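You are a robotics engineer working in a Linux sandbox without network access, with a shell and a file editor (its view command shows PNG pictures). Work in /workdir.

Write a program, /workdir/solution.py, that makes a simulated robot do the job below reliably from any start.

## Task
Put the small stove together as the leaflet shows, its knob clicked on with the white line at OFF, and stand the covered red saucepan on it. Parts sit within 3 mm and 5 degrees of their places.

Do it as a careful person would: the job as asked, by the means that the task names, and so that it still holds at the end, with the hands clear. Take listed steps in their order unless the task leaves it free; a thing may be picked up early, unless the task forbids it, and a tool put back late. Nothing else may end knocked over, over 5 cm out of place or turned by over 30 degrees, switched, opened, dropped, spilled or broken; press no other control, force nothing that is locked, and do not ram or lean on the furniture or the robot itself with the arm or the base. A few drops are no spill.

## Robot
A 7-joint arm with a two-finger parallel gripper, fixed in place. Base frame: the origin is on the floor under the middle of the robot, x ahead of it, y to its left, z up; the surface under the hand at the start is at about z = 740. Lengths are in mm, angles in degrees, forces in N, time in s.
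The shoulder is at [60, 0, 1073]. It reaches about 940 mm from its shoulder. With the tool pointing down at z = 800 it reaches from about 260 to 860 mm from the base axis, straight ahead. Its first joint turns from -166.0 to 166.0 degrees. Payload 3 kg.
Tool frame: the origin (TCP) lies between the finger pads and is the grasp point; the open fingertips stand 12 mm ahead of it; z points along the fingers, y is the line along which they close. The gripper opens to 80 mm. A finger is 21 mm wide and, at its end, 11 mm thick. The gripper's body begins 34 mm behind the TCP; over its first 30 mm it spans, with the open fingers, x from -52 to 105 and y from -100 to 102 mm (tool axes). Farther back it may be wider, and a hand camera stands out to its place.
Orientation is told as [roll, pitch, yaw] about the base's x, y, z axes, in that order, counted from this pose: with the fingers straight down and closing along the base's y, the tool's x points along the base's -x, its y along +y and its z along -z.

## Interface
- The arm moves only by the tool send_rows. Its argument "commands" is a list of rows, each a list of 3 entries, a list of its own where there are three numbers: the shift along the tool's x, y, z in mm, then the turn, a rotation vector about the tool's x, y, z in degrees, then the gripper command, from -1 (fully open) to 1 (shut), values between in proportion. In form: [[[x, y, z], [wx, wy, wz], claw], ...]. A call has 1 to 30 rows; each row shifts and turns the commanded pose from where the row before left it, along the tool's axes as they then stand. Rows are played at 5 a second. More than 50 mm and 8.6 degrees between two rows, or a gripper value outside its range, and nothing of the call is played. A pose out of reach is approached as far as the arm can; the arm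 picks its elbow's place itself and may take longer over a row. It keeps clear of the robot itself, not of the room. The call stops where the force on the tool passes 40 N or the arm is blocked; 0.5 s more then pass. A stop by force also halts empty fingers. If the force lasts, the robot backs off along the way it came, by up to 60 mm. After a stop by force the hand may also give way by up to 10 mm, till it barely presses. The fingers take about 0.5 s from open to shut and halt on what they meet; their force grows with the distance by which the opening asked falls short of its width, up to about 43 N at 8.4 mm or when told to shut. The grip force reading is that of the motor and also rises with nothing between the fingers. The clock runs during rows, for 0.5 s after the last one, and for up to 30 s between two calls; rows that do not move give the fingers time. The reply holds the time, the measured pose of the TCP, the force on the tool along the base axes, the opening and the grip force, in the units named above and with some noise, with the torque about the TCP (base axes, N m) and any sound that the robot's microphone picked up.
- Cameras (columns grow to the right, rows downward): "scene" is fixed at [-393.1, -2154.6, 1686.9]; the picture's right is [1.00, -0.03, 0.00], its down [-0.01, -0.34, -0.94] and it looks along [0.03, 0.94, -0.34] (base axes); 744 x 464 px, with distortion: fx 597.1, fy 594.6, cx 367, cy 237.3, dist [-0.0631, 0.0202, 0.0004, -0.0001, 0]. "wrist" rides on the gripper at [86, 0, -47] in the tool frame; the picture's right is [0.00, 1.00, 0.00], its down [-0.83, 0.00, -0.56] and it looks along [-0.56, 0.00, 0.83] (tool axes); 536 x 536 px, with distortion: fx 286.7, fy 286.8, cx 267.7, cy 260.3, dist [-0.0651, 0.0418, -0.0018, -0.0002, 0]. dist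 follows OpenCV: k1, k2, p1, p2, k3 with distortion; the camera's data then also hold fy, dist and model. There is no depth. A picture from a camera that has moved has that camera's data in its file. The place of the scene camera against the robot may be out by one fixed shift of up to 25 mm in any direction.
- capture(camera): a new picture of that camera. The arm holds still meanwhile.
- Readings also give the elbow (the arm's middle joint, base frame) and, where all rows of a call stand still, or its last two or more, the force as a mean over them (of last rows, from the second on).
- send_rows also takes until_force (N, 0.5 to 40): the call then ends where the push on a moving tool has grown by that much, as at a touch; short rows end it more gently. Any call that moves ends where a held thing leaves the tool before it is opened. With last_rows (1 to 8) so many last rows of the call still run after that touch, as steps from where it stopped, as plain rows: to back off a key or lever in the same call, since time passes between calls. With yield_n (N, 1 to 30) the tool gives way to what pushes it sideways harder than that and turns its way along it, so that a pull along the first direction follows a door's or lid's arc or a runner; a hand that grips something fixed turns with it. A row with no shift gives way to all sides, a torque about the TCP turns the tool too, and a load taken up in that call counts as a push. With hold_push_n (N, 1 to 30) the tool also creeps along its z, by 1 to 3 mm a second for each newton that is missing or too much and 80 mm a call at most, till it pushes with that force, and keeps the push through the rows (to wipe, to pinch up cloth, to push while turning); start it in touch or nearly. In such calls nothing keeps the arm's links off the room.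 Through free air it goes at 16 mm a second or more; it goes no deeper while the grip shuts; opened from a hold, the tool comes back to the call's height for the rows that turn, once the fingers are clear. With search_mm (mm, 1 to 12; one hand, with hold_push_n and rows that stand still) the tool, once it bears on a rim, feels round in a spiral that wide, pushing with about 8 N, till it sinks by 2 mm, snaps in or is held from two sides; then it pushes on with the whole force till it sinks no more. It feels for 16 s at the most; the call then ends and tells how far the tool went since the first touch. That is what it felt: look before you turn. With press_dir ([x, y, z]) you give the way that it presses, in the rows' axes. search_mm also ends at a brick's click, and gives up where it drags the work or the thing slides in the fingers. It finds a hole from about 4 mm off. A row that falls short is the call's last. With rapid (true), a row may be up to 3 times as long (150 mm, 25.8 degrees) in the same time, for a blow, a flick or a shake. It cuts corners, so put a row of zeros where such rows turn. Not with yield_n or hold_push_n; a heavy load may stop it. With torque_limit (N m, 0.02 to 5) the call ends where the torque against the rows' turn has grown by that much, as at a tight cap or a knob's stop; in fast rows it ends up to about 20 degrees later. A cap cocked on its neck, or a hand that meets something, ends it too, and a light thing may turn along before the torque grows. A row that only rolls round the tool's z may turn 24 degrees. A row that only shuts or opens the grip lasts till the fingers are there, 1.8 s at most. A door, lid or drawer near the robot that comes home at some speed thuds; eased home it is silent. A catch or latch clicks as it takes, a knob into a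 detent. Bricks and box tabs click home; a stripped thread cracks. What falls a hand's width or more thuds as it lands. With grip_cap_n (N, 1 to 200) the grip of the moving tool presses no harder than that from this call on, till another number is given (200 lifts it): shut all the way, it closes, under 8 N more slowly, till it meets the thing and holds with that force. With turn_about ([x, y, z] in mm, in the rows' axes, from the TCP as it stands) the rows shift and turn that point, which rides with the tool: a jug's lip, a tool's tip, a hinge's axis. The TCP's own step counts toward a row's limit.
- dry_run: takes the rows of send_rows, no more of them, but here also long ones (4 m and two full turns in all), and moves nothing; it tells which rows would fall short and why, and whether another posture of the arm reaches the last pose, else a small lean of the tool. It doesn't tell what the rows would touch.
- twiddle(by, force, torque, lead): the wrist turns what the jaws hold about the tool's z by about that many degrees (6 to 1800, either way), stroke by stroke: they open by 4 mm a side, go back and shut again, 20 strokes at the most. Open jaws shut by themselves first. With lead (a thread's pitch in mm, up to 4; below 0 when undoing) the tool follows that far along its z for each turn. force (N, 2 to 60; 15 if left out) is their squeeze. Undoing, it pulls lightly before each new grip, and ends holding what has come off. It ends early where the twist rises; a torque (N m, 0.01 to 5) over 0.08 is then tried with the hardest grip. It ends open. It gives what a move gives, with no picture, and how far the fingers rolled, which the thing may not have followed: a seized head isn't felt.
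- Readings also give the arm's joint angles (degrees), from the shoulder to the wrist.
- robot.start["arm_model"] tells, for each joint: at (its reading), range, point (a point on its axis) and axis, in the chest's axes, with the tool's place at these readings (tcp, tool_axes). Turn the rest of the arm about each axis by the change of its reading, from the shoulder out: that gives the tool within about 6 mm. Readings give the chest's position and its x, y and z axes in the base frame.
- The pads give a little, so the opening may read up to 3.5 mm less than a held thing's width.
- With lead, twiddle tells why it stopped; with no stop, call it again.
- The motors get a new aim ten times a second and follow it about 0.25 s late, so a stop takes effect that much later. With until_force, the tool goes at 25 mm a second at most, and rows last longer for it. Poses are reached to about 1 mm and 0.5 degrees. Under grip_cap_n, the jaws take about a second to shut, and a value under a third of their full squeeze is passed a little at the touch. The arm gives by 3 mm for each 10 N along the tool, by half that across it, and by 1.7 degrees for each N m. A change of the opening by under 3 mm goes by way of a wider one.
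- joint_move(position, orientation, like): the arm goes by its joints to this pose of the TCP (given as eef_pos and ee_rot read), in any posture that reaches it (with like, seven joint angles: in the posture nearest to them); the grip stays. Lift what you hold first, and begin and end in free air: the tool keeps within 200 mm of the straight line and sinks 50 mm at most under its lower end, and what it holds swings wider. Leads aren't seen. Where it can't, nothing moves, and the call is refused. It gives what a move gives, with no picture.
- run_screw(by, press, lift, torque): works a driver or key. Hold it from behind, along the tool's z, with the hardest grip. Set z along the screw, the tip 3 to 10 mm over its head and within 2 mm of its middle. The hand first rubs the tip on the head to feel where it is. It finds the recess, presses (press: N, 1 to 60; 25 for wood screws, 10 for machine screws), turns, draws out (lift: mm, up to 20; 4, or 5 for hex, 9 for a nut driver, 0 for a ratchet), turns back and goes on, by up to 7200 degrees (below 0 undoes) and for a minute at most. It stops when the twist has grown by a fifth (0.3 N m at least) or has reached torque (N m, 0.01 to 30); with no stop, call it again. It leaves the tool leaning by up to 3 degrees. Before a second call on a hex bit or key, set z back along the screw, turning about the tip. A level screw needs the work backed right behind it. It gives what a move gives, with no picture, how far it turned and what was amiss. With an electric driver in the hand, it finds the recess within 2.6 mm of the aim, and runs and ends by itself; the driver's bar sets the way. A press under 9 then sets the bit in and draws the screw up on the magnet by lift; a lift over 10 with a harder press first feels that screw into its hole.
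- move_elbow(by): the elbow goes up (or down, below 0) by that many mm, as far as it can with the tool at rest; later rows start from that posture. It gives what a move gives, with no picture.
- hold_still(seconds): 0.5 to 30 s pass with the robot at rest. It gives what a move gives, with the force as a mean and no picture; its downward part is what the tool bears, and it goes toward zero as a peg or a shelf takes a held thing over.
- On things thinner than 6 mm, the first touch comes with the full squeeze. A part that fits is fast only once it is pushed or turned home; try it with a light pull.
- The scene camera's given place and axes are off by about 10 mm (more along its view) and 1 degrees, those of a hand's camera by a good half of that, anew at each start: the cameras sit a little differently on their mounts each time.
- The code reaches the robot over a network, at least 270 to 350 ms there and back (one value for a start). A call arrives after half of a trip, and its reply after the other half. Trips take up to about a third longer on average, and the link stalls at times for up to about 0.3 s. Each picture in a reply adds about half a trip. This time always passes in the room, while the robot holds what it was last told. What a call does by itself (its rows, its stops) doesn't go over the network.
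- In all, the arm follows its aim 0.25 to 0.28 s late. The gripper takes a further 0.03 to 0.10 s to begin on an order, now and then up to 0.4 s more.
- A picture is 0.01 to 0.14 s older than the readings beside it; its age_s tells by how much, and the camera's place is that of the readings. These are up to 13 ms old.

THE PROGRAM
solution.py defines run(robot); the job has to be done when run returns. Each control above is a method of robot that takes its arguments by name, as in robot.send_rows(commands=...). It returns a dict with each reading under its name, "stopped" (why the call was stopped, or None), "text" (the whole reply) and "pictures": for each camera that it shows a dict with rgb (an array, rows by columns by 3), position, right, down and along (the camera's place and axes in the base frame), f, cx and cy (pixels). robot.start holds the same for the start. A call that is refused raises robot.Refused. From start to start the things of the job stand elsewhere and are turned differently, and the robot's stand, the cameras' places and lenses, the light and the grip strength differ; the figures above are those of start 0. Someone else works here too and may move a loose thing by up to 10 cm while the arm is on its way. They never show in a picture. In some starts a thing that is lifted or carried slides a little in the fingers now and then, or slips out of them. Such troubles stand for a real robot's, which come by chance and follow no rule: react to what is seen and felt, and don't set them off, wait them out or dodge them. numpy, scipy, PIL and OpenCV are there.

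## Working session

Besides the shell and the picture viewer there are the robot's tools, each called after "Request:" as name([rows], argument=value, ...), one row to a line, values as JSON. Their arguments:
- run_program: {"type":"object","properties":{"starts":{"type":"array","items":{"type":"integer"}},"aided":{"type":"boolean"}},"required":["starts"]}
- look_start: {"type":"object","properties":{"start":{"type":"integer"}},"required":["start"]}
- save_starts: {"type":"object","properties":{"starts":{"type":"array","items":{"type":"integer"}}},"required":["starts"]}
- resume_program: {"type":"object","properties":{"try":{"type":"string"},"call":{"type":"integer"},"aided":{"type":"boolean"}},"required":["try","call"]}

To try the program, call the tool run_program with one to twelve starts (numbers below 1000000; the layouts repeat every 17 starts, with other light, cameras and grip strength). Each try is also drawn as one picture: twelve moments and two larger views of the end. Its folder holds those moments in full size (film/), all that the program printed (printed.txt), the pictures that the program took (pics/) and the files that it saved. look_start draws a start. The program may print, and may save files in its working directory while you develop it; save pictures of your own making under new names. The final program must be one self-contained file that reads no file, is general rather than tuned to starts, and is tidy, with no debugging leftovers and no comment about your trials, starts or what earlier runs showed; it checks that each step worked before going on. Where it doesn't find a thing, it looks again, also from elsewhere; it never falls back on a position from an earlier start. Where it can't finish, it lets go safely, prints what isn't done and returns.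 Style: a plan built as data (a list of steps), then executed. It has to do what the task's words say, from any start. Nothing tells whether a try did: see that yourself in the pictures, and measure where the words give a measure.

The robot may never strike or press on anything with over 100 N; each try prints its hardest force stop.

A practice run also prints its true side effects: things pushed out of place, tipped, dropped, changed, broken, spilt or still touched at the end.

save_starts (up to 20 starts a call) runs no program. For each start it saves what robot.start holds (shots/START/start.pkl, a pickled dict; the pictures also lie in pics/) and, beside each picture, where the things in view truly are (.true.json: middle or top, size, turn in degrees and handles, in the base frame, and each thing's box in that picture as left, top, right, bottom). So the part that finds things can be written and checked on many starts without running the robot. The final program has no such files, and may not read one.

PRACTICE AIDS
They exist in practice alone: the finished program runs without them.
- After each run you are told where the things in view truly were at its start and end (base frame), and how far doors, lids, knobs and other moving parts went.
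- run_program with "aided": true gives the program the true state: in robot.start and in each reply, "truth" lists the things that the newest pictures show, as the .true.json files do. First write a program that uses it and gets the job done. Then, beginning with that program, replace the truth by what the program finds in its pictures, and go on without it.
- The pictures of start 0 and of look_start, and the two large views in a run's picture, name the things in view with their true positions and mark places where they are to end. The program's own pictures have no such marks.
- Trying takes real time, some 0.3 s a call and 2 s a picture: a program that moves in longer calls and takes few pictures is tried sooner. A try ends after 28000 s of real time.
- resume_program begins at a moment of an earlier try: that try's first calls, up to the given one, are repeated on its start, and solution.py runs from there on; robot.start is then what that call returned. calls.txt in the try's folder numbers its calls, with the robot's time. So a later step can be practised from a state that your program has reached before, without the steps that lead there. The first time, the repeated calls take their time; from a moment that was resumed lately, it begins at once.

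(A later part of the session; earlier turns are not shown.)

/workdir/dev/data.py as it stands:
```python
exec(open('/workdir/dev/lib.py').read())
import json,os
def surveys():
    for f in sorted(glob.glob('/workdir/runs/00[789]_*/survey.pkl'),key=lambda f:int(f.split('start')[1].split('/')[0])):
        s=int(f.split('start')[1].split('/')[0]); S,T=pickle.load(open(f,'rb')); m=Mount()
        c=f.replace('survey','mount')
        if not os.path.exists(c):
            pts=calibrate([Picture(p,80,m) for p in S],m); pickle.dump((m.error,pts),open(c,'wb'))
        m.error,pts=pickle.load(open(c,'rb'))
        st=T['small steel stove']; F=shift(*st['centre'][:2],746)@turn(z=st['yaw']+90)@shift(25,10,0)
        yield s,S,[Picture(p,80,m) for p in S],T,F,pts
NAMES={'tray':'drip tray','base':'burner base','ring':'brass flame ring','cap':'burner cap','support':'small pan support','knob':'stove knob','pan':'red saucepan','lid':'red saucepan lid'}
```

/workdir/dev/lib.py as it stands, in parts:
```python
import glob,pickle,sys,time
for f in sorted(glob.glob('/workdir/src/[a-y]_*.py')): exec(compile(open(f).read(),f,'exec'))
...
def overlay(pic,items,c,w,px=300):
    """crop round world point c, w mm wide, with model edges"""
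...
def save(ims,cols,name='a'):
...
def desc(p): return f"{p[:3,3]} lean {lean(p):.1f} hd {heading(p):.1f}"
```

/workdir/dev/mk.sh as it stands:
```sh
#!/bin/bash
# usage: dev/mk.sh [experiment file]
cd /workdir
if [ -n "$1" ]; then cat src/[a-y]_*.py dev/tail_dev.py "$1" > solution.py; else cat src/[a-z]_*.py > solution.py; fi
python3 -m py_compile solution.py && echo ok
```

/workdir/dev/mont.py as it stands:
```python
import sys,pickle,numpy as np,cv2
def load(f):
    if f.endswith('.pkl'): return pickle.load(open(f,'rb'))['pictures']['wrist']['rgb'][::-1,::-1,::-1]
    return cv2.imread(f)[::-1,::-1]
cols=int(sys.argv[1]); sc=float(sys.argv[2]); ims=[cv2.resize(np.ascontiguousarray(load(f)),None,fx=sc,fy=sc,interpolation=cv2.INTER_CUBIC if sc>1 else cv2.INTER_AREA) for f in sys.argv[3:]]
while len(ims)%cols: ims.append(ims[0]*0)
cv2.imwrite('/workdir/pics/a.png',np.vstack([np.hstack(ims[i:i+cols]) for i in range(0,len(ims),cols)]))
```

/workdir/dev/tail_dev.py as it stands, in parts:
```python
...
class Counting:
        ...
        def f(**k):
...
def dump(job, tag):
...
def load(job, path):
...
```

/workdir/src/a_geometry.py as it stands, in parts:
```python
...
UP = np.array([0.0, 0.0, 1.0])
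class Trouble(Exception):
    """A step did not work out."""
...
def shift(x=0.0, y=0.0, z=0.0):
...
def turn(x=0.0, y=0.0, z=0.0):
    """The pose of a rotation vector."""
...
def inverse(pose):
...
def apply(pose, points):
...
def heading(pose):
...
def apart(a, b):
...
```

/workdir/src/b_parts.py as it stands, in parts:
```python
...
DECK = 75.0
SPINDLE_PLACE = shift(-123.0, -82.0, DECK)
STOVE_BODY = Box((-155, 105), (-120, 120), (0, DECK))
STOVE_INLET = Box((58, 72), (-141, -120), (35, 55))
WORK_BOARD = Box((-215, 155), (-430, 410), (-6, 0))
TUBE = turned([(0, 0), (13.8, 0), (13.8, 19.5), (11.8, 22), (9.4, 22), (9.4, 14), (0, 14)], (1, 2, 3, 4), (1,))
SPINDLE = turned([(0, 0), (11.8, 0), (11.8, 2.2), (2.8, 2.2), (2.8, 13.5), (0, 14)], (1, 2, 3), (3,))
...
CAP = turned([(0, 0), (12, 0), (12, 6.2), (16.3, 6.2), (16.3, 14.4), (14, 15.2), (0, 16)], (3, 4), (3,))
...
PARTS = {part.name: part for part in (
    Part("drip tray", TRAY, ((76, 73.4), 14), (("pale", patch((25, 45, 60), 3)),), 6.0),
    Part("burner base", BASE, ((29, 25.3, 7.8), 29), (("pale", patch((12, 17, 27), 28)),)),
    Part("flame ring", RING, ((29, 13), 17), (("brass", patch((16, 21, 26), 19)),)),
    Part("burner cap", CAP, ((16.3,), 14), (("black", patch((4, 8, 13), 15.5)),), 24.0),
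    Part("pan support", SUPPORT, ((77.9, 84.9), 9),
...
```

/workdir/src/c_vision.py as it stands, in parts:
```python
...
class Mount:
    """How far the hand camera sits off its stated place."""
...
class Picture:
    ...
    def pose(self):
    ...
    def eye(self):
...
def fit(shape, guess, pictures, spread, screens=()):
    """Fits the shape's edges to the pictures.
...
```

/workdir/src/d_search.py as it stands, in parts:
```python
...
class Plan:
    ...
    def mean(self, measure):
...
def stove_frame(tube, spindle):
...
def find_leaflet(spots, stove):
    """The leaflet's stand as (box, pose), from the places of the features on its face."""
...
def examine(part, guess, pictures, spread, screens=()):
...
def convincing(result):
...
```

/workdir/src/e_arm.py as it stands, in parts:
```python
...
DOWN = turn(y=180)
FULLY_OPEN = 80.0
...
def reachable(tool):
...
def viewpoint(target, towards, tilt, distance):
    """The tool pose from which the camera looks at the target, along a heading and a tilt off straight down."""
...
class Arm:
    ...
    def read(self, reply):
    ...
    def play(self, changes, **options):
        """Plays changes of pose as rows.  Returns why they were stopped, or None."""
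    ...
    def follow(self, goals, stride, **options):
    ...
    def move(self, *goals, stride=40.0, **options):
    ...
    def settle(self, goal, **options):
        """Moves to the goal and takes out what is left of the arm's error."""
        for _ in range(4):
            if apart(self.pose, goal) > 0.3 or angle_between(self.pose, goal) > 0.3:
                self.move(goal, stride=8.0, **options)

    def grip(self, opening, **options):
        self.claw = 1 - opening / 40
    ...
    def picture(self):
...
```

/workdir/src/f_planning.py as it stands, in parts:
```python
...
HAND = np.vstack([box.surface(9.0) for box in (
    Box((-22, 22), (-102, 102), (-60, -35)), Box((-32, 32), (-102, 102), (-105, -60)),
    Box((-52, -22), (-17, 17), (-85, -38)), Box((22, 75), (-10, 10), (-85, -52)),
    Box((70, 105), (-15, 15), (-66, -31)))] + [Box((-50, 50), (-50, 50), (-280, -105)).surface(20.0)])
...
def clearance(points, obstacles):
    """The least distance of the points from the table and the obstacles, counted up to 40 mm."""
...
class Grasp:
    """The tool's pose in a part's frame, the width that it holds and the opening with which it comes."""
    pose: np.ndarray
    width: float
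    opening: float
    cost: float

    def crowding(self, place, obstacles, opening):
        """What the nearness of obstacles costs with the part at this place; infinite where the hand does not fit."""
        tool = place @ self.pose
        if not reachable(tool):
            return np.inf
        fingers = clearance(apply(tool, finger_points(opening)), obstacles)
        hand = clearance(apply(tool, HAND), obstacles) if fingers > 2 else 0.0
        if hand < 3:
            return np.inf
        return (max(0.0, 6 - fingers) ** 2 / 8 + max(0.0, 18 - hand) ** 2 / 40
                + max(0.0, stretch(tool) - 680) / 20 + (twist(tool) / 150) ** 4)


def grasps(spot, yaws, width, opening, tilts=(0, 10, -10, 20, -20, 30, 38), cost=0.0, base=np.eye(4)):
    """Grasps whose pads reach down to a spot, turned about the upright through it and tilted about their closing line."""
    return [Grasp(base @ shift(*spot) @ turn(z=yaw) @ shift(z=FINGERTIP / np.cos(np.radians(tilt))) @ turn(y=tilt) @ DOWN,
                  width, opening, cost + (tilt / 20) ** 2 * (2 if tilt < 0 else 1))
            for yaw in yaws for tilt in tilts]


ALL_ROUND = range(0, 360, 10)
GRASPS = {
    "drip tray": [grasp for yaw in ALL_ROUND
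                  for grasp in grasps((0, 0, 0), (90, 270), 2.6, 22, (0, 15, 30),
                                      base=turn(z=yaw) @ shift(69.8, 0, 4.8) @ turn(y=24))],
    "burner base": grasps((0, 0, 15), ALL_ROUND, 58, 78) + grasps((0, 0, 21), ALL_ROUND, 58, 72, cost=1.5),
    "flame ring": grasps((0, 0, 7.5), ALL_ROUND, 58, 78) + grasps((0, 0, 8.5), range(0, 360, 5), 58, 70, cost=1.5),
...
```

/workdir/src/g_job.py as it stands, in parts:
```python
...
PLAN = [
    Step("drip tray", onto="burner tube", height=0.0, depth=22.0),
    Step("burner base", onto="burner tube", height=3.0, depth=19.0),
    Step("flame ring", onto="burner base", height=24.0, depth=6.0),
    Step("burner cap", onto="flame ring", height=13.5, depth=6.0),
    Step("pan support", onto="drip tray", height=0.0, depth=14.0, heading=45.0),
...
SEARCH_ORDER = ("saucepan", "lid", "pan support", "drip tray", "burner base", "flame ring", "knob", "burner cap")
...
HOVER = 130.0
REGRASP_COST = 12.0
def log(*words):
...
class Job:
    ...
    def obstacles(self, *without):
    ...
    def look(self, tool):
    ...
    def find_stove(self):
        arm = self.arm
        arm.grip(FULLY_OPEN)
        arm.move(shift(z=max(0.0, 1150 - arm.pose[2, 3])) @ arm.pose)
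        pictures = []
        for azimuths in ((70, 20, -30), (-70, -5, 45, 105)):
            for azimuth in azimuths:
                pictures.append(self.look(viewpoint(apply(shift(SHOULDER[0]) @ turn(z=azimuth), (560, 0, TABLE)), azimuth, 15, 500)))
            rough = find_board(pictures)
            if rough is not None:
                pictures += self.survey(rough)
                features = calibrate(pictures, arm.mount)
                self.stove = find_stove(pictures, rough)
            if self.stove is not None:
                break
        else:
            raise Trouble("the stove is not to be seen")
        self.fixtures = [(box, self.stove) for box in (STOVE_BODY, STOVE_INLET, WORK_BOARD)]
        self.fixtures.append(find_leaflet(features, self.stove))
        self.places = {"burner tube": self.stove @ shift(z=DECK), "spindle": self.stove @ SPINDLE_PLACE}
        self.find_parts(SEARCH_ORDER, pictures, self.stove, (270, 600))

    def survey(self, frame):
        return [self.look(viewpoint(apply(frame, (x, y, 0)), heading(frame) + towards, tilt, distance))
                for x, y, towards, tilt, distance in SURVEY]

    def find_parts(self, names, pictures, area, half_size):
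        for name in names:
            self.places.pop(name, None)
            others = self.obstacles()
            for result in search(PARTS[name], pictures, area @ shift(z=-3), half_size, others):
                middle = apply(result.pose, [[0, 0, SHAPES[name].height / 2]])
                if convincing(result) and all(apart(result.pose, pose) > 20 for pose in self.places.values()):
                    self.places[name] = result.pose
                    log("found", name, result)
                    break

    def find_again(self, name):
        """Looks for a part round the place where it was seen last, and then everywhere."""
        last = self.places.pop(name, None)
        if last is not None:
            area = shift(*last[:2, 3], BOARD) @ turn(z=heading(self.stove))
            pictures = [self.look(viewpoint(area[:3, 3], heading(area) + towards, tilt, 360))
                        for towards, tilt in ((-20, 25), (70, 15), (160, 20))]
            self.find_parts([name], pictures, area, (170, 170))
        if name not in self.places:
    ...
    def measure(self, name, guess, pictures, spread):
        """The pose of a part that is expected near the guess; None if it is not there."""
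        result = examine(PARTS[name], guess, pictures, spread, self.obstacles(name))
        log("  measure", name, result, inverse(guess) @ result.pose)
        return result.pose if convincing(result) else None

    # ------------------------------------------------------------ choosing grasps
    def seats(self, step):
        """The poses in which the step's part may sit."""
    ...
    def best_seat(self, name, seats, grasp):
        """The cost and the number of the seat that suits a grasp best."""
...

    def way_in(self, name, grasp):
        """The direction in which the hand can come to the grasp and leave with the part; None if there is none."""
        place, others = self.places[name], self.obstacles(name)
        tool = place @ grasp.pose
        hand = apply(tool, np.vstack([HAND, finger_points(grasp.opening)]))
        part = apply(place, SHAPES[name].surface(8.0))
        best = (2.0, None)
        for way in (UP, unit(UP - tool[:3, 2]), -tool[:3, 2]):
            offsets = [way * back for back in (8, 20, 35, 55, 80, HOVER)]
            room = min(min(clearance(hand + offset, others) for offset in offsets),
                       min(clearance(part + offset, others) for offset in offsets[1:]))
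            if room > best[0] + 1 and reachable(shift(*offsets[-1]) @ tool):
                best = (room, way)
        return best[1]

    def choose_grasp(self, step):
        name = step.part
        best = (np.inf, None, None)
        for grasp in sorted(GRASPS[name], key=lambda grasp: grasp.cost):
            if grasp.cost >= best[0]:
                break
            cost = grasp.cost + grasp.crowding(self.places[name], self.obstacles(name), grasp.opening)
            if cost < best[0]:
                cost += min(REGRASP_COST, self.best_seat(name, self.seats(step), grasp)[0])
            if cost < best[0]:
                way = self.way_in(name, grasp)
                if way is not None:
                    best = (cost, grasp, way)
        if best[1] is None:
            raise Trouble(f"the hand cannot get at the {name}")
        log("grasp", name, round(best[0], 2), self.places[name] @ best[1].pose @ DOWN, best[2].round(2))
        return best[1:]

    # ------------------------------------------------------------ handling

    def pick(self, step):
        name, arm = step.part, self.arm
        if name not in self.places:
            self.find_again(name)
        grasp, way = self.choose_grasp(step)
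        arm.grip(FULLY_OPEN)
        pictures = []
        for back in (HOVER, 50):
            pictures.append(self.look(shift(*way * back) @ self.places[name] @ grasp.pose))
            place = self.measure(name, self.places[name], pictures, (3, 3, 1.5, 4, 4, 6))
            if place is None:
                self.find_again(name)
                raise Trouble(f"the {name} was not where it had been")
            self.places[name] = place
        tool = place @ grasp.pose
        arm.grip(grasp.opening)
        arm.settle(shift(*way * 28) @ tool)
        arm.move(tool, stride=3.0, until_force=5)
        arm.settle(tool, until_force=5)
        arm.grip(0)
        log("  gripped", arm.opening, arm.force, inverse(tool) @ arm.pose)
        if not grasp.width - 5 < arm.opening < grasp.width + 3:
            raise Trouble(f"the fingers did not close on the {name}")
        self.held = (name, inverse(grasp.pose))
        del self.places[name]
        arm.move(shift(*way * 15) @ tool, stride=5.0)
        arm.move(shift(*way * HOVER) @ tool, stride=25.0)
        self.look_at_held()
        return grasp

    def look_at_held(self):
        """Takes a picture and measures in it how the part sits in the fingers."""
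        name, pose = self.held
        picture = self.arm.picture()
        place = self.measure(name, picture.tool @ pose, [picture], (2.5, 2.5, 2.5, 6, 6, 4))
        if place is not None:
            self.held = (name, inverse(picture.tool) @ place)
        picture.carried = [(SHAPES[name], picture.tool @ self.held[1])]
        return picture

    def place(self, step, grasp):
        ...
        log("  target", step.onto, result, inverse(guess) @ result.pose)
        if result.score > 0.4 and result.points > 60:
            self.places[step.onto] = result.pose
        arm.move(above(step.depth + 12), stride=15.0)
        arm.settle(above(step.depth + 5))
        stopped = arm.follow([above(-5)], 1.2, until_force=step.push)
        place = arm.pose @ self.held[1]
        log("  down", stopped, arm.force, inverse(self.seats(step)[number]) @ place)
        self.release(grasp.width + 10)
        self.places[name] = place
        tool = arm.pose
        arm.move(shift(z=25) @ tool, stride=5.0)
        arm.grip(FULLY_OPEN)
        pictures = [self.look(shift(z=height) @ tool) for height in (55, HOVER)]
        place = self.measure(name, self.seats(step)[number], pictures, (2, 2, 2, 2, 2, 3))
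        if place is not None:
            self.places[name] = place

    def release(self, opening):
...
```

View /workdir/pics/a.png

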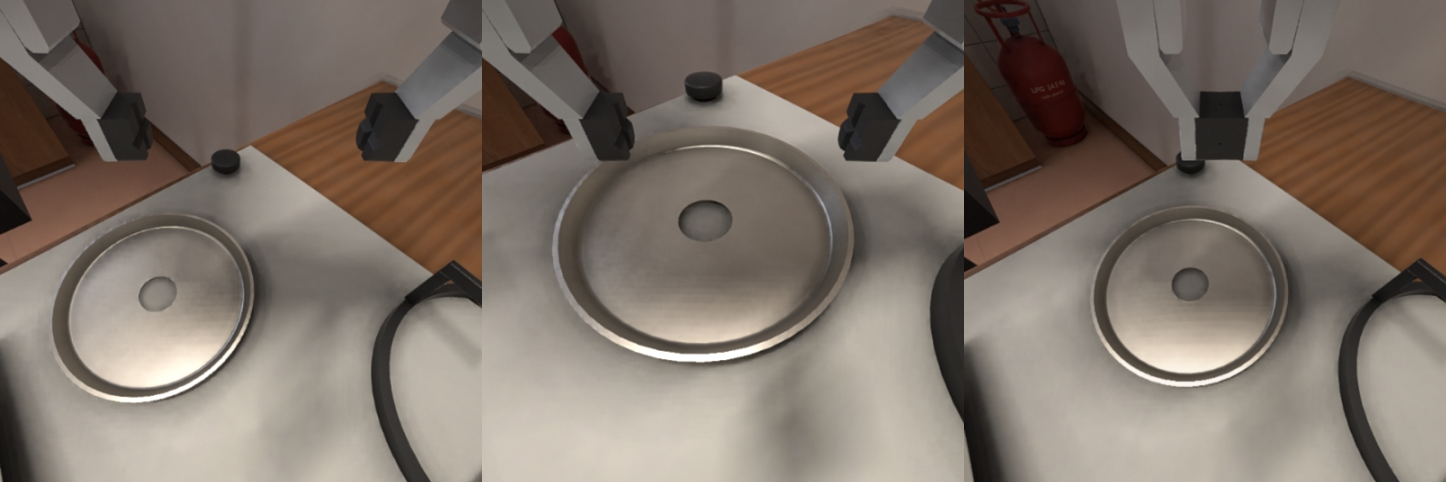

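```bash
cd /workdir; python3 - <<'E'
s=open('src/g_job.py').read()
s=s.replace('''        """The pose of a part that is expected near the guess; None if it is not there."""
        result = examine(PARTS[name], guess, pictures, spread, self.obstacles(name))
        log("  measure", name, result, inverse(guess) @ result.pose)
        return result.pose if convincing(result) else None
''','''        """The pose of a part that is expected near the guess; None if the last picture does not show it there."""
        result = examine(PARTS[name], guess, pictures[-1:], spread, self.obstacles(name))
        if convincing(result) and len(pictures) > 1:
            joint = examine(PARTS[name], result.pose, pictures, spread, self.obstacles(name))
            if joint.score > 0.8 * result.score:
                result = joint
        log("  measure", name, result, inverse(guess) @ result.pose)
        return result.pose if convincing(result) else None
''')
s=s.replace('''        self.find_parts(SEARCH_ORDER, pictures, self.stove, (270, 600))
''','''        self.find_parts(SEARCH_ORDER, pictures, self.stove, (270, 600))

    def sharpen(self):
        """Looks at the burner tube from all sides, which tells its place and what is left of the camera's error."""
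        tube, mount = self.places["burner tube"], self.arm.mount
        pictures = [self.look(viewpoint(apply(tube, UP * 15), heading(tube) + towards, 34, 150))
                    for towards in (160, 70, -20, -90)]
        fits = [fit(TUBE, tube, [picture], (2, 2, 0, 0, 0, 0)) for picture in pictures]
        if min(result.score for result in fits) < 0.3:
            raise Trouble("the burner tube is not where it was seen")
        slopes = np.vstack([np.c_[np.eye(2), -picture.tool[:2, :2]] for picture in pictures])
        x, y, *error = np.linalg.lstsq(slopes, np.concatenate([result.pose[:2, 3] for result in fits]), rcond=None)[0]
        mount.error = inverse(Picture.STATED_MOUNT) @ shift(*error) @ Picture.STATED_MOUNT @ mount.error
        tube = shift(x, y, tube[2, 3])
        spindle = tube @ turn(z=heading(self.stove)) @ shift(z=-DECK) @ SPINDLE_PLACE
        pictures = [self.look(viewpoint(spindle[:3, 3], heading(spindle) + towards, 30, 130)) for towards in (-60, 30)]
        result = fit(SPINDLE, spindle, pictures, (2, 2, 0.5, 0, 0, 0))
        log("sharpen", np.array(error), result, inverse(spindle) @ result.pose)
        self.set_stove(stove_frame(tube, result.pose if result.score > 0.3 else spindle))

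    def set_stove(self, stove):
        self.stove = stove
        self.fixtures[:3] = [(box, stove) for box in (STOVE_BODY, STOVE_INLET, WORK_BOARD)]
        self.places.update({"burner tube": stove @ shift(z=DECK), "spindle": stove @ SPINDLE_PLACE})
''')
s=s.replace('''        self.fixtures = [(box, self.stove) for box in (STOVE_BODY, STOVE_INLET, WORK_BOARD)]
        self.fixtures.append(find_leaflet(features, self.stove))
        self.places = {"burner tube": self.stove @ shift(z=DECK), "spindle": self.stove @ SPINDLE_PLACE}
''','''        self.set_stove(self.stove)
        self.fixtures.append(find_leaflet(features, self.stove))
''')
s=s.replace('''        arm.settle(tool, until_force=5)
        arm.grip(0)
''','''        arm.settle(tool, until_force=5)
        if self.measure(name, place, [arm.picture()], (1.5, 1.5, 1.5, 2, 2, 2)) is None:
            raise Trouble(f"the {name} is not between the fingers")
        arm.grip(0)
''')
s=s.replace('''if not grasp.width - 5 < arm.opening < grasp.width + 3:''','''if not max(0.6, grasp.width - 4.5) < arm.opening < grasp.width + 3:''')
open('src/g_job.py','w').write(s)
E
cat >> dev/tail_dev.py <<'E'
def tries(job, f, *a):
    for k in range(3):
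        try: return f(*a)
        except Trouble as t:
            log('TROUBLE', t)
            if job.held: raise
            job.arm.grip(job.arm.opening+10); job.arm.move(shift(z=60) @ job.arm.pose); job.arm.grip(80)
E
cat > dev/x1.py <<'E'
GRASPS["drip tray"]=[grasp for yaw in ALL_ROUND for grasp in grasps((71.5, 0, 4.5), (90, 270), 4, 24, (0,), base=turn(z=yaw))]
def run(robot):
    job = Job(Counting(robot)); load(job,'/workdir/runs/010_start0/state_24.pkl'); a=job.arm
    job.sharpen(); dump(job,'sharp')
    for d in (0,0,2,2,-20,0):
        if d: a.move(shift(d,0,0)@a.pose,stride=8)
        else: a.read(a.robot.hold_still(seconds=.5))
        p=a.picture(); log(d,a.reading[:3,3],p.tool[:3,3],a.bias)
    tries(job,job.pick,PLAN[0]); dump(job,'tray held'); log(job.held[1])
E
dev/mk.sh dev/x1.py
```

```text
ok
```

Request:
resume_program(try="010_start0", call=24, aided=true)

```text
start 0: the program ran to its end; ended at 183 s after 79 calls; force stops 0; side effects: ts drip is still touched; picture: runs/011_start0/film.png
truly, at the start (base frame, mm): small steel stove middle [492.0, 57.0, 794.0], turned -89.0 degrees; drip tray middle [404.0, 294.0, 753.0], turned 91.0 degrees; burner base middle [577.0, -337.0, 761.0], turned -137.0 degrees; brass flame ring middle [666.0, -14.0, 756.0], turned -180.0 degrees; burner cap middle [314.0, 432.0, 754.0], turned 64.0 degrees; small pan support middle [617.0, 427.0, 778.0], turned 127.0 degrees; red saucepan middle [398.0, -276.0, 787.0], turned -84.0 degrees; red saucepan lid middle [580.0, -154.0, 764.0], turned 91.0 degrees; stove knob middle [662.0, 144.0, 760.0], turned 139.0 degrees; white work board middle [487.0, 67.0, 743.0], turned -89.0 degrees
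truly, at the end (base frame, mm): small steel stove middle [492.0, 57.0, 794.0], turned -89.0 degrees; drip tray middle [430.0, 348.0, 851.0], turned 91.0 degrees; burner base middle [577.0, -337.0, 761.0], turned -137.0 degrees; brass flame ring middle [666.0, -14.0, 756.0], turned -180.0 degrees; burner cap middle [314.0, 432.0, 754.0], turned 64.0 degrees; small pan support middle [617.0, 427.0, 778.0], turned 127.0 degrees; red saucepan middle [398.0, -276.0, 787.0], turned -84.0 degrees; red saucepan lid middle [580.0, -154.0, 764.0], turned 91.0 degrees; white work board middle [487.0, 67.0, 743.0], turned -89.0 degrees
#36 sharpen [-0.5 -0.2] [s0.79 c0.00 n216] (-0.0 -0.1 0.0|0.0 -0.0 -0.0)
#36 state sharp
#38 0 [410.4 -8.0 880.2] [410.6 -8.5 880.4] (0.1 -0.5 -0.2|-0.1 -0.1 0.1)
#40 0 [410.4 -8.1 880.2] [410.6 -8.5 880.4] (0.0 -0.4 -0.2|-0.1 -0.1 0.1)
#42 2 [412.7 -7.9 879.2] [412.9 -8.4 879.4] (0.1 -0.5 -0.2|-0.1 -0.1 0.1)
#44 2 [414.6 -8.0 880.5] [414.8 -8.5 880.4] (0.1 -0.5 0.1|-0.1 -0.1 0.1)
#46 -20 [394.7 -8.6 880.5] [394.8 -9.2 880.4] (0.2 -0.5 0.1|-0.1 0.0 0.1)
#48 0 [394.8 -8.5 880.5] [394.8 -9.2 880.4] (0.3 -0.6 0.1|-0.1 -0.1 0.1)
#48 grasp drip tray 0.46 (450.1 348.4 763.1|-0.2 -0.7 140.0) [0.0 0.0 1.0]
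#51   measure drip tray [s0.69 c1.00 n401] (-0.4 0.4 -0.5|-0.9 -0.1 0.0)
#53   measure drip tray [s0.06 c0.97 n286] (-1.6 -0.6 0.5|-2.5 2.2 -0.0)
#60 found drip tray [s0.66 c0.99 n1120]
#60 TROUBLE the drip tray was not where it had been
#63 grasp drip tray 0.4 (378.1 297.1 763.5|0.5 1.3 130.0) [0.0 0.0 1.0]
#66   measure drip tray [s0.71 c1.00 n399] (-0.2 0.5 -0.5|0.7 -0.7 0.0)
#68   measure drip tray [s0.67 c1.00 n676] (-0.0 -0.0 -0.0|0.3 0.0 0.0)
#79   measure drip tray [s0.65 c1.00 n175] (0.1 -0.3 0.1|0.0 -0.1 -0.0)
#80   gripped 7.4 [-0.6 -0.4 3.5] (0.4 -0.6 -1.7|0.8 0.2 0.3)
#80 TROUBLE the fingers did not close on the drip tray
#83 grasp drip tray 0.91 (377.7 389.2 761.9|0.2 0.0 50.0) [0.0 0.0 1.0]
#86   measure drip tray [s0.70 c1.00 n400] (1.7 -0.0 0.0|-0.4 0.0 0.0)
#88   measure drip tray [s0.66 c1.00 n677] (-0.0 -0.0 -0.1|0.1 -0.2 -0.0)
#99   measure drip tray [s0.69 c1.00 n176] (-0.0 0.0 0.4|0.2 -0.1 0.0)
#100   gripped 6.5 [-0.8 0.6 2.4] (-0.8 0.0 -2.7|0.9 -0.1 -0.1)
#103   measure drip tray [s0.28 c0.64 n136] (-1.2 -0.1 1.3|-3.6 0.2 -0.0)
#103 state tray held
#103 (-0.0 -71.5 16.5|76.1 -163.1 -0.0)
```

```bash
cd /workdir; python3 dev/mont.py 2 1 $(ls runs/011_start0/pics/*wrist.png | tail -2); ls runs/011_start0/film; python3 -c "
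import cv2,glob
f=sorted(glob.glob('/workdir/runs/011_start0/film/*'))
print([(x.split('/')[-1],cv2.imread(x).shape) for x in f][-3:])"
```

```text
00_0s.png
01_14s.png
02_34s.png
03_51s.png
04_69s.png
05_81s.png
06_103s.png
07_118s.png
08_131s.png
09_147s.png
10_173s.png
11_183s.png
[('09_147s.png', (400, 640, 3)), ('10_173s.png', (400, 640, 3)), ('11_183s.png', (400, 640, 3))]
```

View /workdir/pics/a.png

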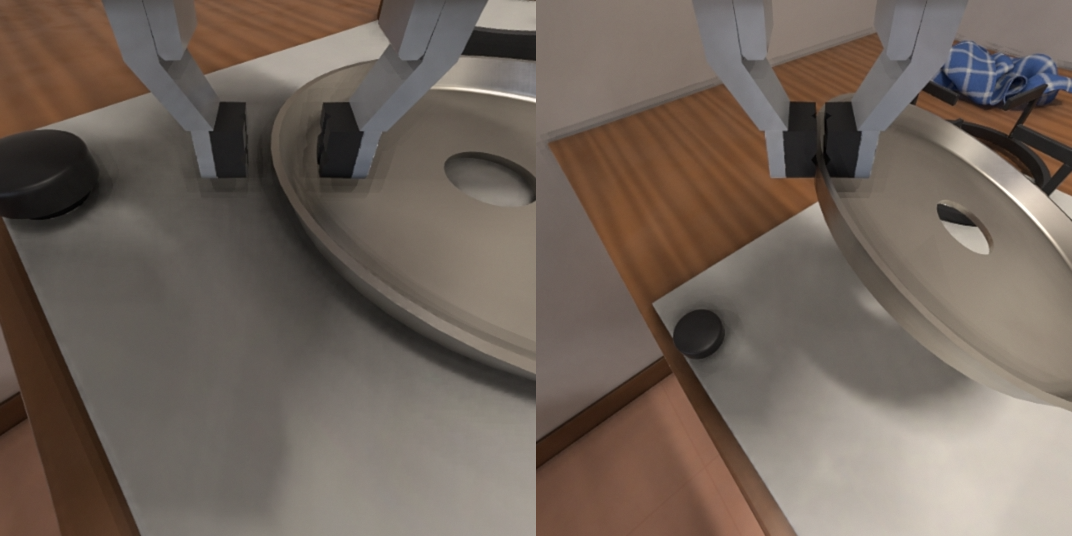

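```bash
cd /workdir; python3 - <<'E'
s=open('src/f_planning.py').read()
s=s.replace('''    """The tool's pose in a part's frame, the width that it holds and the opening with which it comes."""
    pose: np.ndarray
''','''    """The tool's pose in a part's frame and the way out of it, the width that it holds and the opening with which it comes."""
    pose: np.ndarray
    way_out: np.ndarray
''')
s=s.replace("                  width, opening, cost + (tilt","                  base[:3, 2], width, opening, cost + (tilt")
s=s.replace("if fingers > 2 else","if fingers > 0.8 else")
s=s.replace('''(90, 270), 2.6, 22, (0, 15, 30),
                                      base=turn(z=yaw) @ shift(69.8, 0, 4.8) @ turn(y=24))]''','''(90, 270), 2.6, 11, (0,),
                                      base=turn(z=yaw) @ shift(71.6, 0, 8) @ turn(y=24))]''')
s=s.replace('''    def crowding(self''','''    def tool(self, place, back=0.0):
        """The tool's pose at the part, or drawn back from it: along the way out at first, then straight up."""
        first = min(back, 25.0)
        return shift(z=back - first) @ place @ shift(*self.way_out * first) @ self.pose

    def crowding(self''')
open('src/f_planning.py','w').write(s)

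s=open('src/g_job.py').read()
a=s.index("    def way_in(self"); b=s.index("    def look_at_held")
s=s[:a]+'''    def choose_grasp(self, step):
        name = step.part
        place, others = self.places[name], self.obstacles(name)
        best = (np.inf, None)
        for grasp in sorted(GRASPS[name], key=lambda grasp: grasp.cost):
            if grasp.cost >= best[0]:
                break
            cost = grasp.cost + grasp.crowding(place, others, grasp.opening)
            if cost < best[0] - 0.1:
                cost += min(REGRASP_COST, self.best_seat(name, self.seats(step), grasp)[0])
            if cost < best[0] - 0.1:
                way = [grasp.tool(place, back) for back in (12, 25, 50, HOVER)]
                if all(reachable(tool) and clearance(apply(tool, HAND), others) > 3 for tool in way):
                    best = (cost, grasp)
        if best[1] is None:
            raise Trouble(f"the hand cannot get at the {name}")
        log("grasp", name, round(best[0], 2), place @ best[1].pose @ DOWN)
        return best[1]

    # ------------------------------------------------------------ handling

    def pick(self, step):
        name, arm = step.part, self.arm
        if name not in self.places:
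            self.find_again(name)
        grasp = self.choose_grasp(step)
        arm.grip(FULLY_OPEN)
        pictures = []
        for back in (HOVER, 55):
            pictures.append(self.look(grasp.tool(self.places[name], back)))
            place = self.measure(name, self.places[name], pictures, (3, 3, 1.5, 4, 4, 6))
            if place is None:
                self.find_again(name)
                raise Trouble(f"the {name} was not where it had been")
            self.places[name] = place
        arm.grip(grasp.opening)
        arm.move(grasp.tool(place, 25), stride=10.0)
        arm.settle(grasp.tool(place, 22))
        stopped = arm.follow([grasp.tool(place)], 2.5, until_force=5)
        log("  at grasp", stopped, inverse(grasp.tool(place)) @ arm.pose)
        if apart(arm.pose, grasp.tool(place)) > 3:
            raise Trouble(f"the hand met something on its way to the {name}")
        if self.measure(name, place, [arm.picture()], (1.5, 1.5, 1.5, 2, 2, 2)) is None:
            raise Trouble(f"the {name} is not between the fingers")
        tool = arm.pose
        arm.grip(0)
        log("  gripped", arm.opening, arm.force, inverse(tool) @ arm.pose)
        if not max(0.6, grasp.width - 4.5) < arm.opening < grasp.width + 3:
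            raise Trouble(f"the fingers did not close on the {name}")
        self.held = (name, inverse(tool) @ self.places.pop(name))
        arm.move(shift(z=15) @ tool, stride=5.0)
        arm.move(shift(z=HOVER) @ tool, stride=25.0)
        self.look_at_held()
        return grasp

'''+s[b:]
s=s.replace('''        self.release(grasp.width + 10)
        self.places[name] = place
        tool = arm.pose
        arm.move(shift(z=25) @ tool, stride=5.0)
        arm.grip(FULLY_OPEN)
        pictures = [self.look(shift(z=height) @ tool) for height in (55, HOVER)]
''','''        grasp = replace(grasp, pose=inverse(self.held[1]))
        self.release(min(grasp.opening, grasp.width + 10))
        self.places[name] = place
        arm.move(grasp.tool(place, 25), stride=5.0)
        arm.move(grasp.tool(place, 55), stride=15.0)
        arm.grip(FULLY_OPEN)
        pictures = [arm.picture(), self.look(grasp.tool(place, HOVER))]
''')
open('src/g_job.py','w').write(s)
s=open('src/e_arm.py').read()
s=s.replace('''                self.move(goal, stride=8.0, **options)
''','''                self.move(goal, stride=8.0, **options)
                log("    settle", inverse(goal) @ self.pose)
''')
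open('src/e_arm.py','w').write(s)
E
cat > dev/x1.py <<'E'
def run(robot):
    job = Job(Counting(robot)); load(job,'/workdir/runs/011_start0/state_36.pkl'); a=job.arm
    for step in PLAN[:4]:
        g=tries(job,job.pick,step); log('weight',a.robot.hold_still(seconds=1.5)['mean force'],a.opening)
        job.place(step,g); dump(job,step.part); log('weight',a.robot.hold_still(seconds=1.5)['mean force'])
E
dev/mk.sh dev/x1.py
```

```text
ok
```

Request:
resume_program(try="011_start0", call=36, aided=true)

```text
start 0: the program crashed; ended at 370 s after 157 calls; force stops 0; side effects: ts cap is still touched; picture: runs/012_start0/film.png
truly, at the start (base frame, mm): small steel stove middle [492.0, 57.0, 794.0], turned -89.0 degrees; drip tray middle [404.0, 294.0, 753.0], turned 91.0 degrees; burner base middle [577.0, -337.0, 761.0], turned -137.0 degrees; brass flame ring middle [666.0, -14.0, 756.0], turned -180.0 degrees; burner cap middle [314.0, 432.0, 754.0], turned 64.0 degrees; small pan support middle [617.0, 427.0, 778.0], turned 127.0 degrees; red saucepan middle [398.0, -276.0, 787.0], turned -84.0 degrees; red saucepan lid middle [580.0, -154.0, 764.0], turned 91.0 degrees; stove knob middle [662.0, 144.0, 760.0], turned 139.0 degrees; white work board middle [487.0, 67.0, 743.0], turned -89.0 degrees
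truly, at the end (base frame, mm): small steel stove middle [492.0, 57.0, 794.0], turned -89.0 degrees; drip tray middle [518.0, 68.0, 828.0], turned 62.0 degrees; burner base middle [516.0, 67.0, 840.0], turned -76.0 degrees; brass flame ring middle [516.0, 68.0, 859.0], turned 151.0 degrees; burner cap middle [315.0, 431.0, 885.0], turned 64.0 degrees; small pan support middle [617.0, 427.0, 778.0], turned 127.0 degrees; red saucepan middle [398.0, -276.0, 787.0], turned -84.0 degrees; red saucepan lid middle [580.0, -154.0, 764.0], turned 91.0 degrees; white work board middle [487.0, 67.0, 743.0], turned -89.0 degrees
0.0)
#147     settle (0.5 -0.3 0.3|0.2 0.4 -0.2)
#148     settle (-0.3 -0.3 -0.2|0.3 -0.1 -0.2)
#149     settle (0.5 0.5 0.2|-0.4 -0.2 0.1)
#150     settle (-0.3 0.5 -0.3|0.0 -0.1 0.2)
#151   at grasp None (-0.0 0.7 0.3|0.1 0.3 -0.1)
#152   measure flame ring [s0.63 c0.95 n339] (-0.2 -0.0 0.1|0.3 0.6 0.0)
#153   gripped 57.3 [0.0 -0.5 -0.1] (0.1 -0.1 -0.3|-0.0 -0.1 0.0)
#156   measure flame ring [s0.60 c0.90 n335] (-0.8 0.9 0.3|-0.1 1.1 -0.0)
#157 weight [0.01, 0.03, -1.24] 57.3
#159   measure flame ring [s0.62 c0.91 n334] (0.3 0.0 -0.3|0.1 -0.4 0.0)
#161   measure flame ring [s0.66 c0.92 n334] (-0.0 0.1 0.1|0.2 0.0 0.0)
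#161   target burner base [s0.86 c0.00 n464] (-0.5 -0.3 -0.3|-0.0 0.0 0.0)
#163     settle (-1.1 -0.2 0.1|-0.1 0.1 -0.2)
#164     settle (0.7 0.3 0.3|0.4 -0.1 0.1)
#165     settle (0.2 -0.1 -0.5|-0.1 0.1 -0.1)
#166     settle (0.2 -0.2 -0.2|-0.1 0.1 -0.1)
#167   down stopped in row 10: the force on the tool changed by as much as was asked; the commanded pose now lies on the row's line, as far along as the tool got [1.0 -0.5 0.3] (-0.3 0.1 0.7|-0.1 -0.5 -0.0)
#174   measure flame ring [s0.66 c1.00 n472] (-0.9 0.7 0.0|0.4 -0.4 0.0)
#174 state flame ring
#175 weight [-0.14, -0.09, 0.05]
#175 grasp burner cap 12.0 (313.2 430.8 764.2|-2.3 -6.8 79.9)
#178   measure burner cap [s0.71 c0.97 n75] (0.4 1.1 -0.3|4.5 -0.3 0.0)
#180   measure burner cap [s0.78 c0.99 n185] (-1.1 -0.2 -0.6|-5.8 6.6 -0.0)
#183     settle (0.5 -0.0 -0.9|0.1 -0.1 0.0)
#184     settle (-0.5 0.1 0.6|0.1 -0.1 0.1)
#185     settle (-0.1 -0.1 -0.4|-0.4 -0.1 -0.5)
#186     settle (0.8 0.2 -0.4|0.1 -0.1 0.1)
#187   at grasp None (0.5 -0.5 0.9|0.1 0.4 0.1)
#188   measure burner cap [s0.67 c0.99 n151] (-0.3 0.1 0.6|0.4 -0.4 -0.0)
#189   gripped 30.4 [-0.4 0.1 -0.6] (-0.1 0.0 -0.1|0.1 -0.0 -0.0)
#192   measure burner cap [s0.64 c1.00 n82] (0.5 -0.2 0.8|0.3 -1.5 -0.0)
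#193 weight [-0.09, -0.17, -0.5] 30.4
Traceback (most recent call last):
  File "solution.py", line 1215, in run
    job.place(step,g); dump(job,step.part); log('weight',a.robot.hold_still(seconds=1.5)['mean force'])
    ~~~~~~~~~^^^^^^^^
  File "solution.py", line 1143, in place
    raise Trouble(f"the {name} cannot be put on as it is held")
<run_path>.Trouble: the burner cap cannot be put on as it is held
```

```bash
cd /workdir; grep -v settle runs/012_start0/printed.txt | head -52 | cut -c1-200 | sed 's/stopped in row \([0-9]*\): the force.*tool got/TOUCH\1/'; grep settle runs/012_start0/printed.txt | head -20
```

```text
#36 grasp drip tray 5.47 (430.3 365.5 765.6|5.5 32.6 156.9)
#39   measure drip tray [s0.67 c1.00 n399] (-0.1 0.4 -0.1|-0.2 -0.3 0.0)
#41   measure drip tray [s0.09 c1.00 n406] (-2.0 -0.7 0.9|-0.4 1.7 -0.0)
#48 found drip tray [s0.65 c1.00 n1119]
#48 TROUBLE the drip tray was not where it had been
#51 grasp drip tray 4.14 (361.6 317.7 765.8|-16.4 -21.5 108.5)
#54   measure drip tray [s0.68 c1.00 n398] (0.3 0.9 -0.3|1.3 -0.3 0.0)
#56   measure drip tray [s0.67 c1.00 n791] (-0.0 -0.2 -0.2|-0.0 -0.2 0.0)
#63   at grasp TOUCH9 (0.5 -0.0 0.1|-0.1 -0.1 -0.1)
#64   measure drip tray [s0.68 c1.00 n247] (-0.0 0.0 0.2|0.1 -0.0 0.0)
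#65   gripped 3.5 [-0.1 -1.0 0.3] (-0.0 -0.1 -0.2|0.0 -0.0 -0.0)
#68   measure drip tray [s0.62 c1.00 n221] (0.0 0.1 1.3|0.4 -1.0 -0.0)
#69 weight [0.07, 0.16, -0.64] 3.5
#71   measure drip tray [s0.59 c1.00 n221] (0.1 0.0 -0.1|-0.0 -0.1 -0.0)
#73   measure drip tray [s0.64 c1.00 n220] (-0.1 -0.2 0.1|-0.1 0.0 -0.0)
#73   target burner tube [s0.68 c0.00 n188] (-0.2 0.4 -0.1|0.0 -0.0 -0.0)
#79   down TOUCH27 [-0.2 -0.3 0.8] (0.8 1.5 -1.3|-0.2 0.1 
#86   measure drip tray [s0.61 c1.00 n758] (1.2 1.0 -0.8|-0.0 -0.1 0.0)
#86 state drip tray
#87 weight [-0.09, -0.09, -0.12]
#87 grasp burner base 0.0 (576.9 -337.1 772.0|0.1 0.3 0.0)
#90   measure burner base [s0.73 c0.89 n254] (0.8 -0.3 0.1|-0.3 -0.4 -0.0)
#92   measure burner base [s0.72 c0.76 n635] (0.0 0.2 0.1|0.2 -0.0 -0.0)
#99   at grasp None (0.1 -0.8 -1.1|-0.2 0.3 0.1)
#100   measure burner base [s0.65 c0.40 n467] (-0.0 0.2 0.3|0.0 0.0 -0.0)
#100 TROUBLE the burner base is not between the fingers
#103 grasp burner base 0.0 (577.5 -337.2 772.1|-0.1 -0.1 0.0)
#106   measure burner base [s0.73 c0.89 n253] (0.2 -0.1 -0.0|0.0 -0.1 0.0)
#108   measure burner base [s0.70 c0.77 n639] (-0.1 0.3 0.2|0.1 0.0 -0.0)
#115   at grasp None (-0.2 0.3 -0.7|0.3 0.3 -0.0)
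#116   measure burner base [s0.66 c0.46 n469] (-0.1 0.0 -0.0|-0.1 0.1 -0.0)
#117   gripped 57.0 [0.5 0.9 -1.0] (-0.0 0.2 0.1|-0.0 -0.0 -0.0)
#120   measure burner base [s0.68 c0.30 n362] (0.1 0.2 -0.0|-0.0 0.0 0.0)
#121 weight [0.07, -0.05, -0.87] 57.0
#123   measure burner base [s0.66 c0.19 n362] (0.1 0.2 -0.0|-0.0 0.0 -0.0)
#125   measure burner base [s0.67 c0.31 n360] (0.1 0.2 -0.0|-0.0 0.0 0.0)
#125   target burner tube [s0.65 c0.00 n345] (0.4 -0.1 -0.3|0.0 -0.1 0.0)
#131   down TOUCH22 [-0.7 -0.4 0.9] (-0.4 0.6 1.0|-0.0 -0.
#138   measure burner base [s0.70 c0.77 n631] (-0.2 0.5 0.8|-0.1 -0.1 -0.0)
#138 state burner base
#139 weight [-0.02, -0.06, 0.0]
#139 grasp flame ring 6.42 (666.4 -14.3 766.4|-2.3 29.6 9.8)
#142   measure flame ring [s0.73 c1.00 n192] (0.6 -0.4 0.1|-0.3 -2.0 -0.0)
#144   measure flame ring [s0.68 c1.00 n475] (-0.4 -0.2 -0.2|-0.2 1.4 0.0)
#151   at grasp None (-0.0 0.7 0.3|0.1 0.3 -0.1)
#152   measure flame ring [s0.63 c0.95 n339] (-0.2 -0.0 0.1|0.3 0.6 0.0)
#153   gripped 57.3 [0.0 -0.5 -0.1] (0.1 -0.1 -0.3|-0.0 -0.1 0.0)
#156   measure flame ring [s0.60 c0.90 n335] (-0.8 0.9 0.3|-0.1 1.1 -0.0)
#157 weight [0.01, 0.03, -1.24] 57.3
#159   measure flame ring [s0.62 c0.91 n334] (0.3 0.0 -0.3|0.1 -0.4 0.0)
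#161   measure flame ring [s0.66 c0.92 n334] (-0.0 0.1 0.1|0.2 0.0 0.0)
#161   target burner base [s0.86 c0.00 n464] (-0.5 -0.3 -0.3|-0.0 0.0 0.0)
#59     settle (-0.2 -0.6 0.2|-0.1 -0.3 0.1)
#60     settle (0.2 1.1 -0.6|0.1 0.3 -0.1)
#61     settle (-0.1 -0.4 1.0|-0.1 -0.3 0.0)
#62     settle (-0.4 0.2 0.8|0.1 0.5 0.3)
#75     settle (0.0 0.3 -0.6|-0.1 0.0 0.0)
#76     settle (0.3 -0.2 0.6|0.3 -0.0 0.1)
#77     settle (0.4 0.0 0.1|0.3 -0.0 0.1)
#78     settle (-0.4 0.1 -0.6|-0.3 -0.1 -0.4)
#95     settle (0.5 -0.4 -0.5|-0.2 -0.2 0.1)
#96     settle (-0.0 0.0 -0.0|-0.2 0.4 0.2)
#97     settle (-0.1 1.0 -0.1|0.3 -0.2 -0.4)
#98     settle (-0.2 -0.2 0.9|-0.2 -0.2 0.1)
#111     settle (0.4 0.6 -0.0|-0.3 -0.1 -0.2)
#112     settle (-0.6 -0.3 -0.1|0.2 0.5 0.3)
#113     settle (-0.6 0.7 -0.1|-0.2 -0.3 -0.0)
#114     settle (0.9 -0.6 0.1|-0.1 -0.3 -0.0)
#127     settle (-0.1 0.1 -1.0|0.0 -0.2 0.1)
#128     settle (-0.2 0.2 0.4|-0.2 0.5 0.1)
#129     settle (0.9 -0.1 0.5|0.0 -0.2 0.1)
#130     settle (-0.5 0.5 -0.3|0.2 0.2 -0.4)
```

```bash
cd /workdir; python3 - <<'E'
exec(open('dev/lib.py').read())
import json
for s in range(17):
    T={t['name']:t for f in glob.glob(f'shots/{s}/**/*.true.json',recursive=True) for t in (lambda d:d['things'] if isinstance(d,dict) else d)(json.load(open(f)))}
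    st=T['small steel stove']; F=shift(*st['centre'][:2],746)@turn(z=st['yaw']+90)@shift(25,10,0); b=T['white work board']
    print(s,apply(inverse(F),b['centre']).round(1),b['yaw']-st['yaw'],end='; ')
E
cat > dev/x2.py <<'E'
def run(robot):
    a=Arm(robot); a.move(shift(450,0,950)@DOWN); C=[a.reading.copy()]
    def go(tag,ch,**k):
        a.play(ch,**k)
        for c in ch: C[0]=C[0]@c
        e=inverse(C[0])@a.reading; return e[:3,3]
    for tag,f,k in [('0.2x',lambda s:[shift(.2*s)],{}),('0.6x',lambda s:[shift(.6*s)],{}),('2x',lambda s:[shift(2*s)],{}),('rot.3',lambda s:[turn(.3*s)],{}),('10z',lambda s:[shift(z=s)]*10,{}),('10z guard',lambda s:[shift(z=s)]*10,{'until_force':5}),('10z+rest',lambda s:[shift(z=s)]*10+[np.eye(4)]*3,{}),('100y',lambda s:[shift(y=25*s)]*4,{}),('100y+rest',lambda s:[shift(y=25*s)]*4+[np.eye(4)]*3,{})]:
        E=np.array([go(tag,f((-1)**i),**k) for i in range(10)])
        print(tag,'mean',E.mean(0),'sd',E.std(0),'x',E[:6,0],'z',E[:6,2])
E
dev/mk.sh dev/x2.py
```

```text
0 [-29.8   0.1  -3. ] 0.0; okTraceback (most recent call last):
  File "<stdin>", line 5, in <module>
KeyError: 'white work board'
```

Request:
run_program(starts=[0], aided=true)

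```text
start 0: the program ran to its end; ended at 179 s after 91 calls; force stops 0; side effects: none; picture: runs/013_start0/film.png
truly, at the start (base frame, mm): small steel stove middle [492.0, 57.0, 794.0], turned -89.0 degrees; drip tray middle [404.0, 294.0, 753.0], turned 91.0 degrees; burner base middle [577.0, -337.0, 761.0], turned -137.0 degrees; brass flame ring middle [666.0, -14.0, 756.0], turned -180.0 degrees; burner cap middle [314.0, 432.0, 754.0], turned 64.0 degrees; small pan support middle [617.0, 427.0, 778.0], turned 127.0 degrees; red saucepan middle [398.0, -276.0, 787.0], turned -84.0 degrees; red saucepan lid middle [580.0, -154.0, 764.0], turned 91.0 degrees; stove knob middle [662.0, 144.0, 760.0], turned 139.0 degrees; white work board middle [487.0, 67.0, 743.0], turned -89.0 degrees
truly, at the end (base frame, mm): small steel stove middle [492.0, 57.0, 794.0], turned -89.0 degrees; drip tray middle [404.0, 294.0, 753.0], turned 91.0 degrees; burner base middle [577.0, -337.0, 761.0], turned -137.0 degrees; brass flame ring middle [666.0, -14.0, 756.0], turned -180.0 degrees; burner cap middle [314.0, 432.0, 754.0], turned 64.0 degrees; small pan support middle [617.0, 427.0, 778.0], turned 127.0 degrees; red saucepan middle [398.0, -276.0, 787.0], turned -84.0 degrees; red saucepan lid middle [580.0, -154.0, 764.0], turned 91.0 degrees; white work board middle [487.0, 67.0, 743.0], turned -89.0 degrees; leaflet middle [832.0, 44.0, 873.0], turned -91.0 degrees
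0.2x mean [-0.35  0.47 -0.58] sd [0.19 0.46 0.53] x [-0.3 -0.1 -0.3 -0.1 -0.7 -0.5] z [-0.2 -0.1 -0.1 -0.1 -0.2 -0.2]
0.6x mean [-0.35  0.28 -0.87] sd [0.37 0.11 0.4 ] x [-0.8 -0.3 -0.9 -0.2  0.2 -0.1] z [-1.2 -1.2 -1.2 -1.2 -1.3 -0. ]
2x mean [-0.37  0.25 -1.39] sd [0.29 0.1  0.61] x [-0.7 -0.8 -0.8 -0.1 -0.4  0. ] z [-2.2 -1.8 -1.9 -0.4 -1.7 -1.5]
rot.3 mean [-0.35  0.21 -0.63] sd [0.07 0.09 0.35] x [-0.4 -0.3 -0.2 -0.3 -0.3 -0.4] z [-0.3 -0.3 -0.7 -1.3 -1.3 -0.4]
10z mean [-0.24  0.39 -0.8 ] sd [0.39 0.39 0.31] x [-0.42 -0.1  -0.22  0.5  -0.22 -1.1 ] z [-0.8 -0.2 -0.6 -1.2 -1.2 -0.8]
10z guard mean [-0.31  0.24 -0.86] sd [0.21 0.29 0.3 ] x [-0.22  0.   -0.12 -0.6  -0.12 -0.6 ] z [-1.  -0.5 -1.  -0.9 -0.5 -0.8]
10z+rest mean [-0.29  0.13 -0.7 ] sd [0.19 0.16 0.34] x [-0.52 -0.6  -0.32 -0.1  -0.32 -0.1 ] z [-0.5 -0.4 -1.  -1.1 -1.1 -0.2]
100y mean [-0.37 -0.27 -0.34] sd [0.51 0.55 0.79] x [-0.77  0.3   0.13 -0.8  -0.77  0.1 ] z [-0.3  1.6 -0.6 -0.3 -1.6  0. ]
100y+rest mean [-0.96  0.1  -0.24] sd [0.82 1.09 0.66] x [-0.27 -0.1  -1.87 -1.6  -1.57 -0.8 ] z [ 1.   0.2  0.4 -0.  -0.1 -0.4]
```

```bash
cd /workdir; python3 - <<'E'
exec(open('dev/data.py').read())
for s,S,P,T,F,pts in surveys():
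    st=T['small steel stove']; b=T['white work board']
    print(s,apply(inverse(F),b['centre']).round(1),b['yaw']-st['yaw'],end='; ')
E
cat >> dev/lib.py <<'E'
import json,os
def runpic(run,n,mount,opening=80):
    f=f'/workdir/runs/{run}/pics/{n:03d}_wrist'
    d=json.load(open(f+'.json')); d['rgb']=cv2.imread(f+'.png')[:,:,::-1]
    return Picture(d,opening,mount)
def runpics(run): return sorted(int(os.path.basename(f)[:-10]) for f in glob.glob(f'/workdir/runs/{run}/pics/*_wrist.png'))
def runmount(f):
    m=Mount(); m.error=pickle.load(open(f,'rb'))['error']; return m
E
python3 - <<'E'
exec(open('/workdir/dev/lib.py').read())
run='012_start0'; m=runmount(f'/workdir/runs/{run}/state_174.pkl'); N=runpics(run); print(N[-8:])
P=[runpic(run,n,m,o) for n,o in zip(N[-4:],(80,80,50,30.4))]
g=shift(314,432,746); ims=[]
for p in P[1:3]:
    r=fit(CAP,g,[p],(2,2,1,0,0,0)); print(r.score,desc(r.pose)); ims+=[overlay(p,[],r.pose[:3,3]+UP*8,50,400),overlay(p,[(CAP,r.pose)],r.pose[:3,3]+UP*8,50,400)]
p=P[3]; g=shift(z=130)@r.pose; r=fit(CAP,g,[p],(2,2,2,4,4,0)); print(r.score,desc(r.pose)); ims+=[overlay(p,[],r.pose[:3,3]+UP*8,50,400),overlay(p,[(CAP,r.pose)],r.pose[:3,3]+UP*8,50,400)]
save(ims[::2]+ims[1::2],3)
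E
```

```text
0 [-29.8   0.1  -3. ] 0.0; 1 [-30.   0.  -3.] 0.0; 2 [-29.2  -0.1  -3. ] 0.0; 3 [-30.1   0.5  -3. ] 0.0; 4 [-30.5  -0.   -3. ] 0.0; 5 [-29.8  -0.3  -3. ] 0.0; 6 [-30.   0.  -3.] 0.0; 7 [-30.   0.  -3.] 0.0; 9 [-30.2  -0.1  -3. ] 0.0; 11 [-30.3   0.1  -3. ] 0.0; 12 [-29.6  -0.6  -3. ] 0.0; 13 [-30.   0.  -3.] 0.0; 15 [-29.9   0.6  -3. ] 0.0; [193, 195, 207, 209, 214, 216, 225, 229]
0.790708527940358 [314.3  431.63 745.07] lean 0.0 hd 0.0
0.5753969840189149 [314.08 431.56 745.27] lean 0.0 hd 0.0
0.6413822733534473 [315.52 431.43 875.74] lean 1.8 hd -0.0
```

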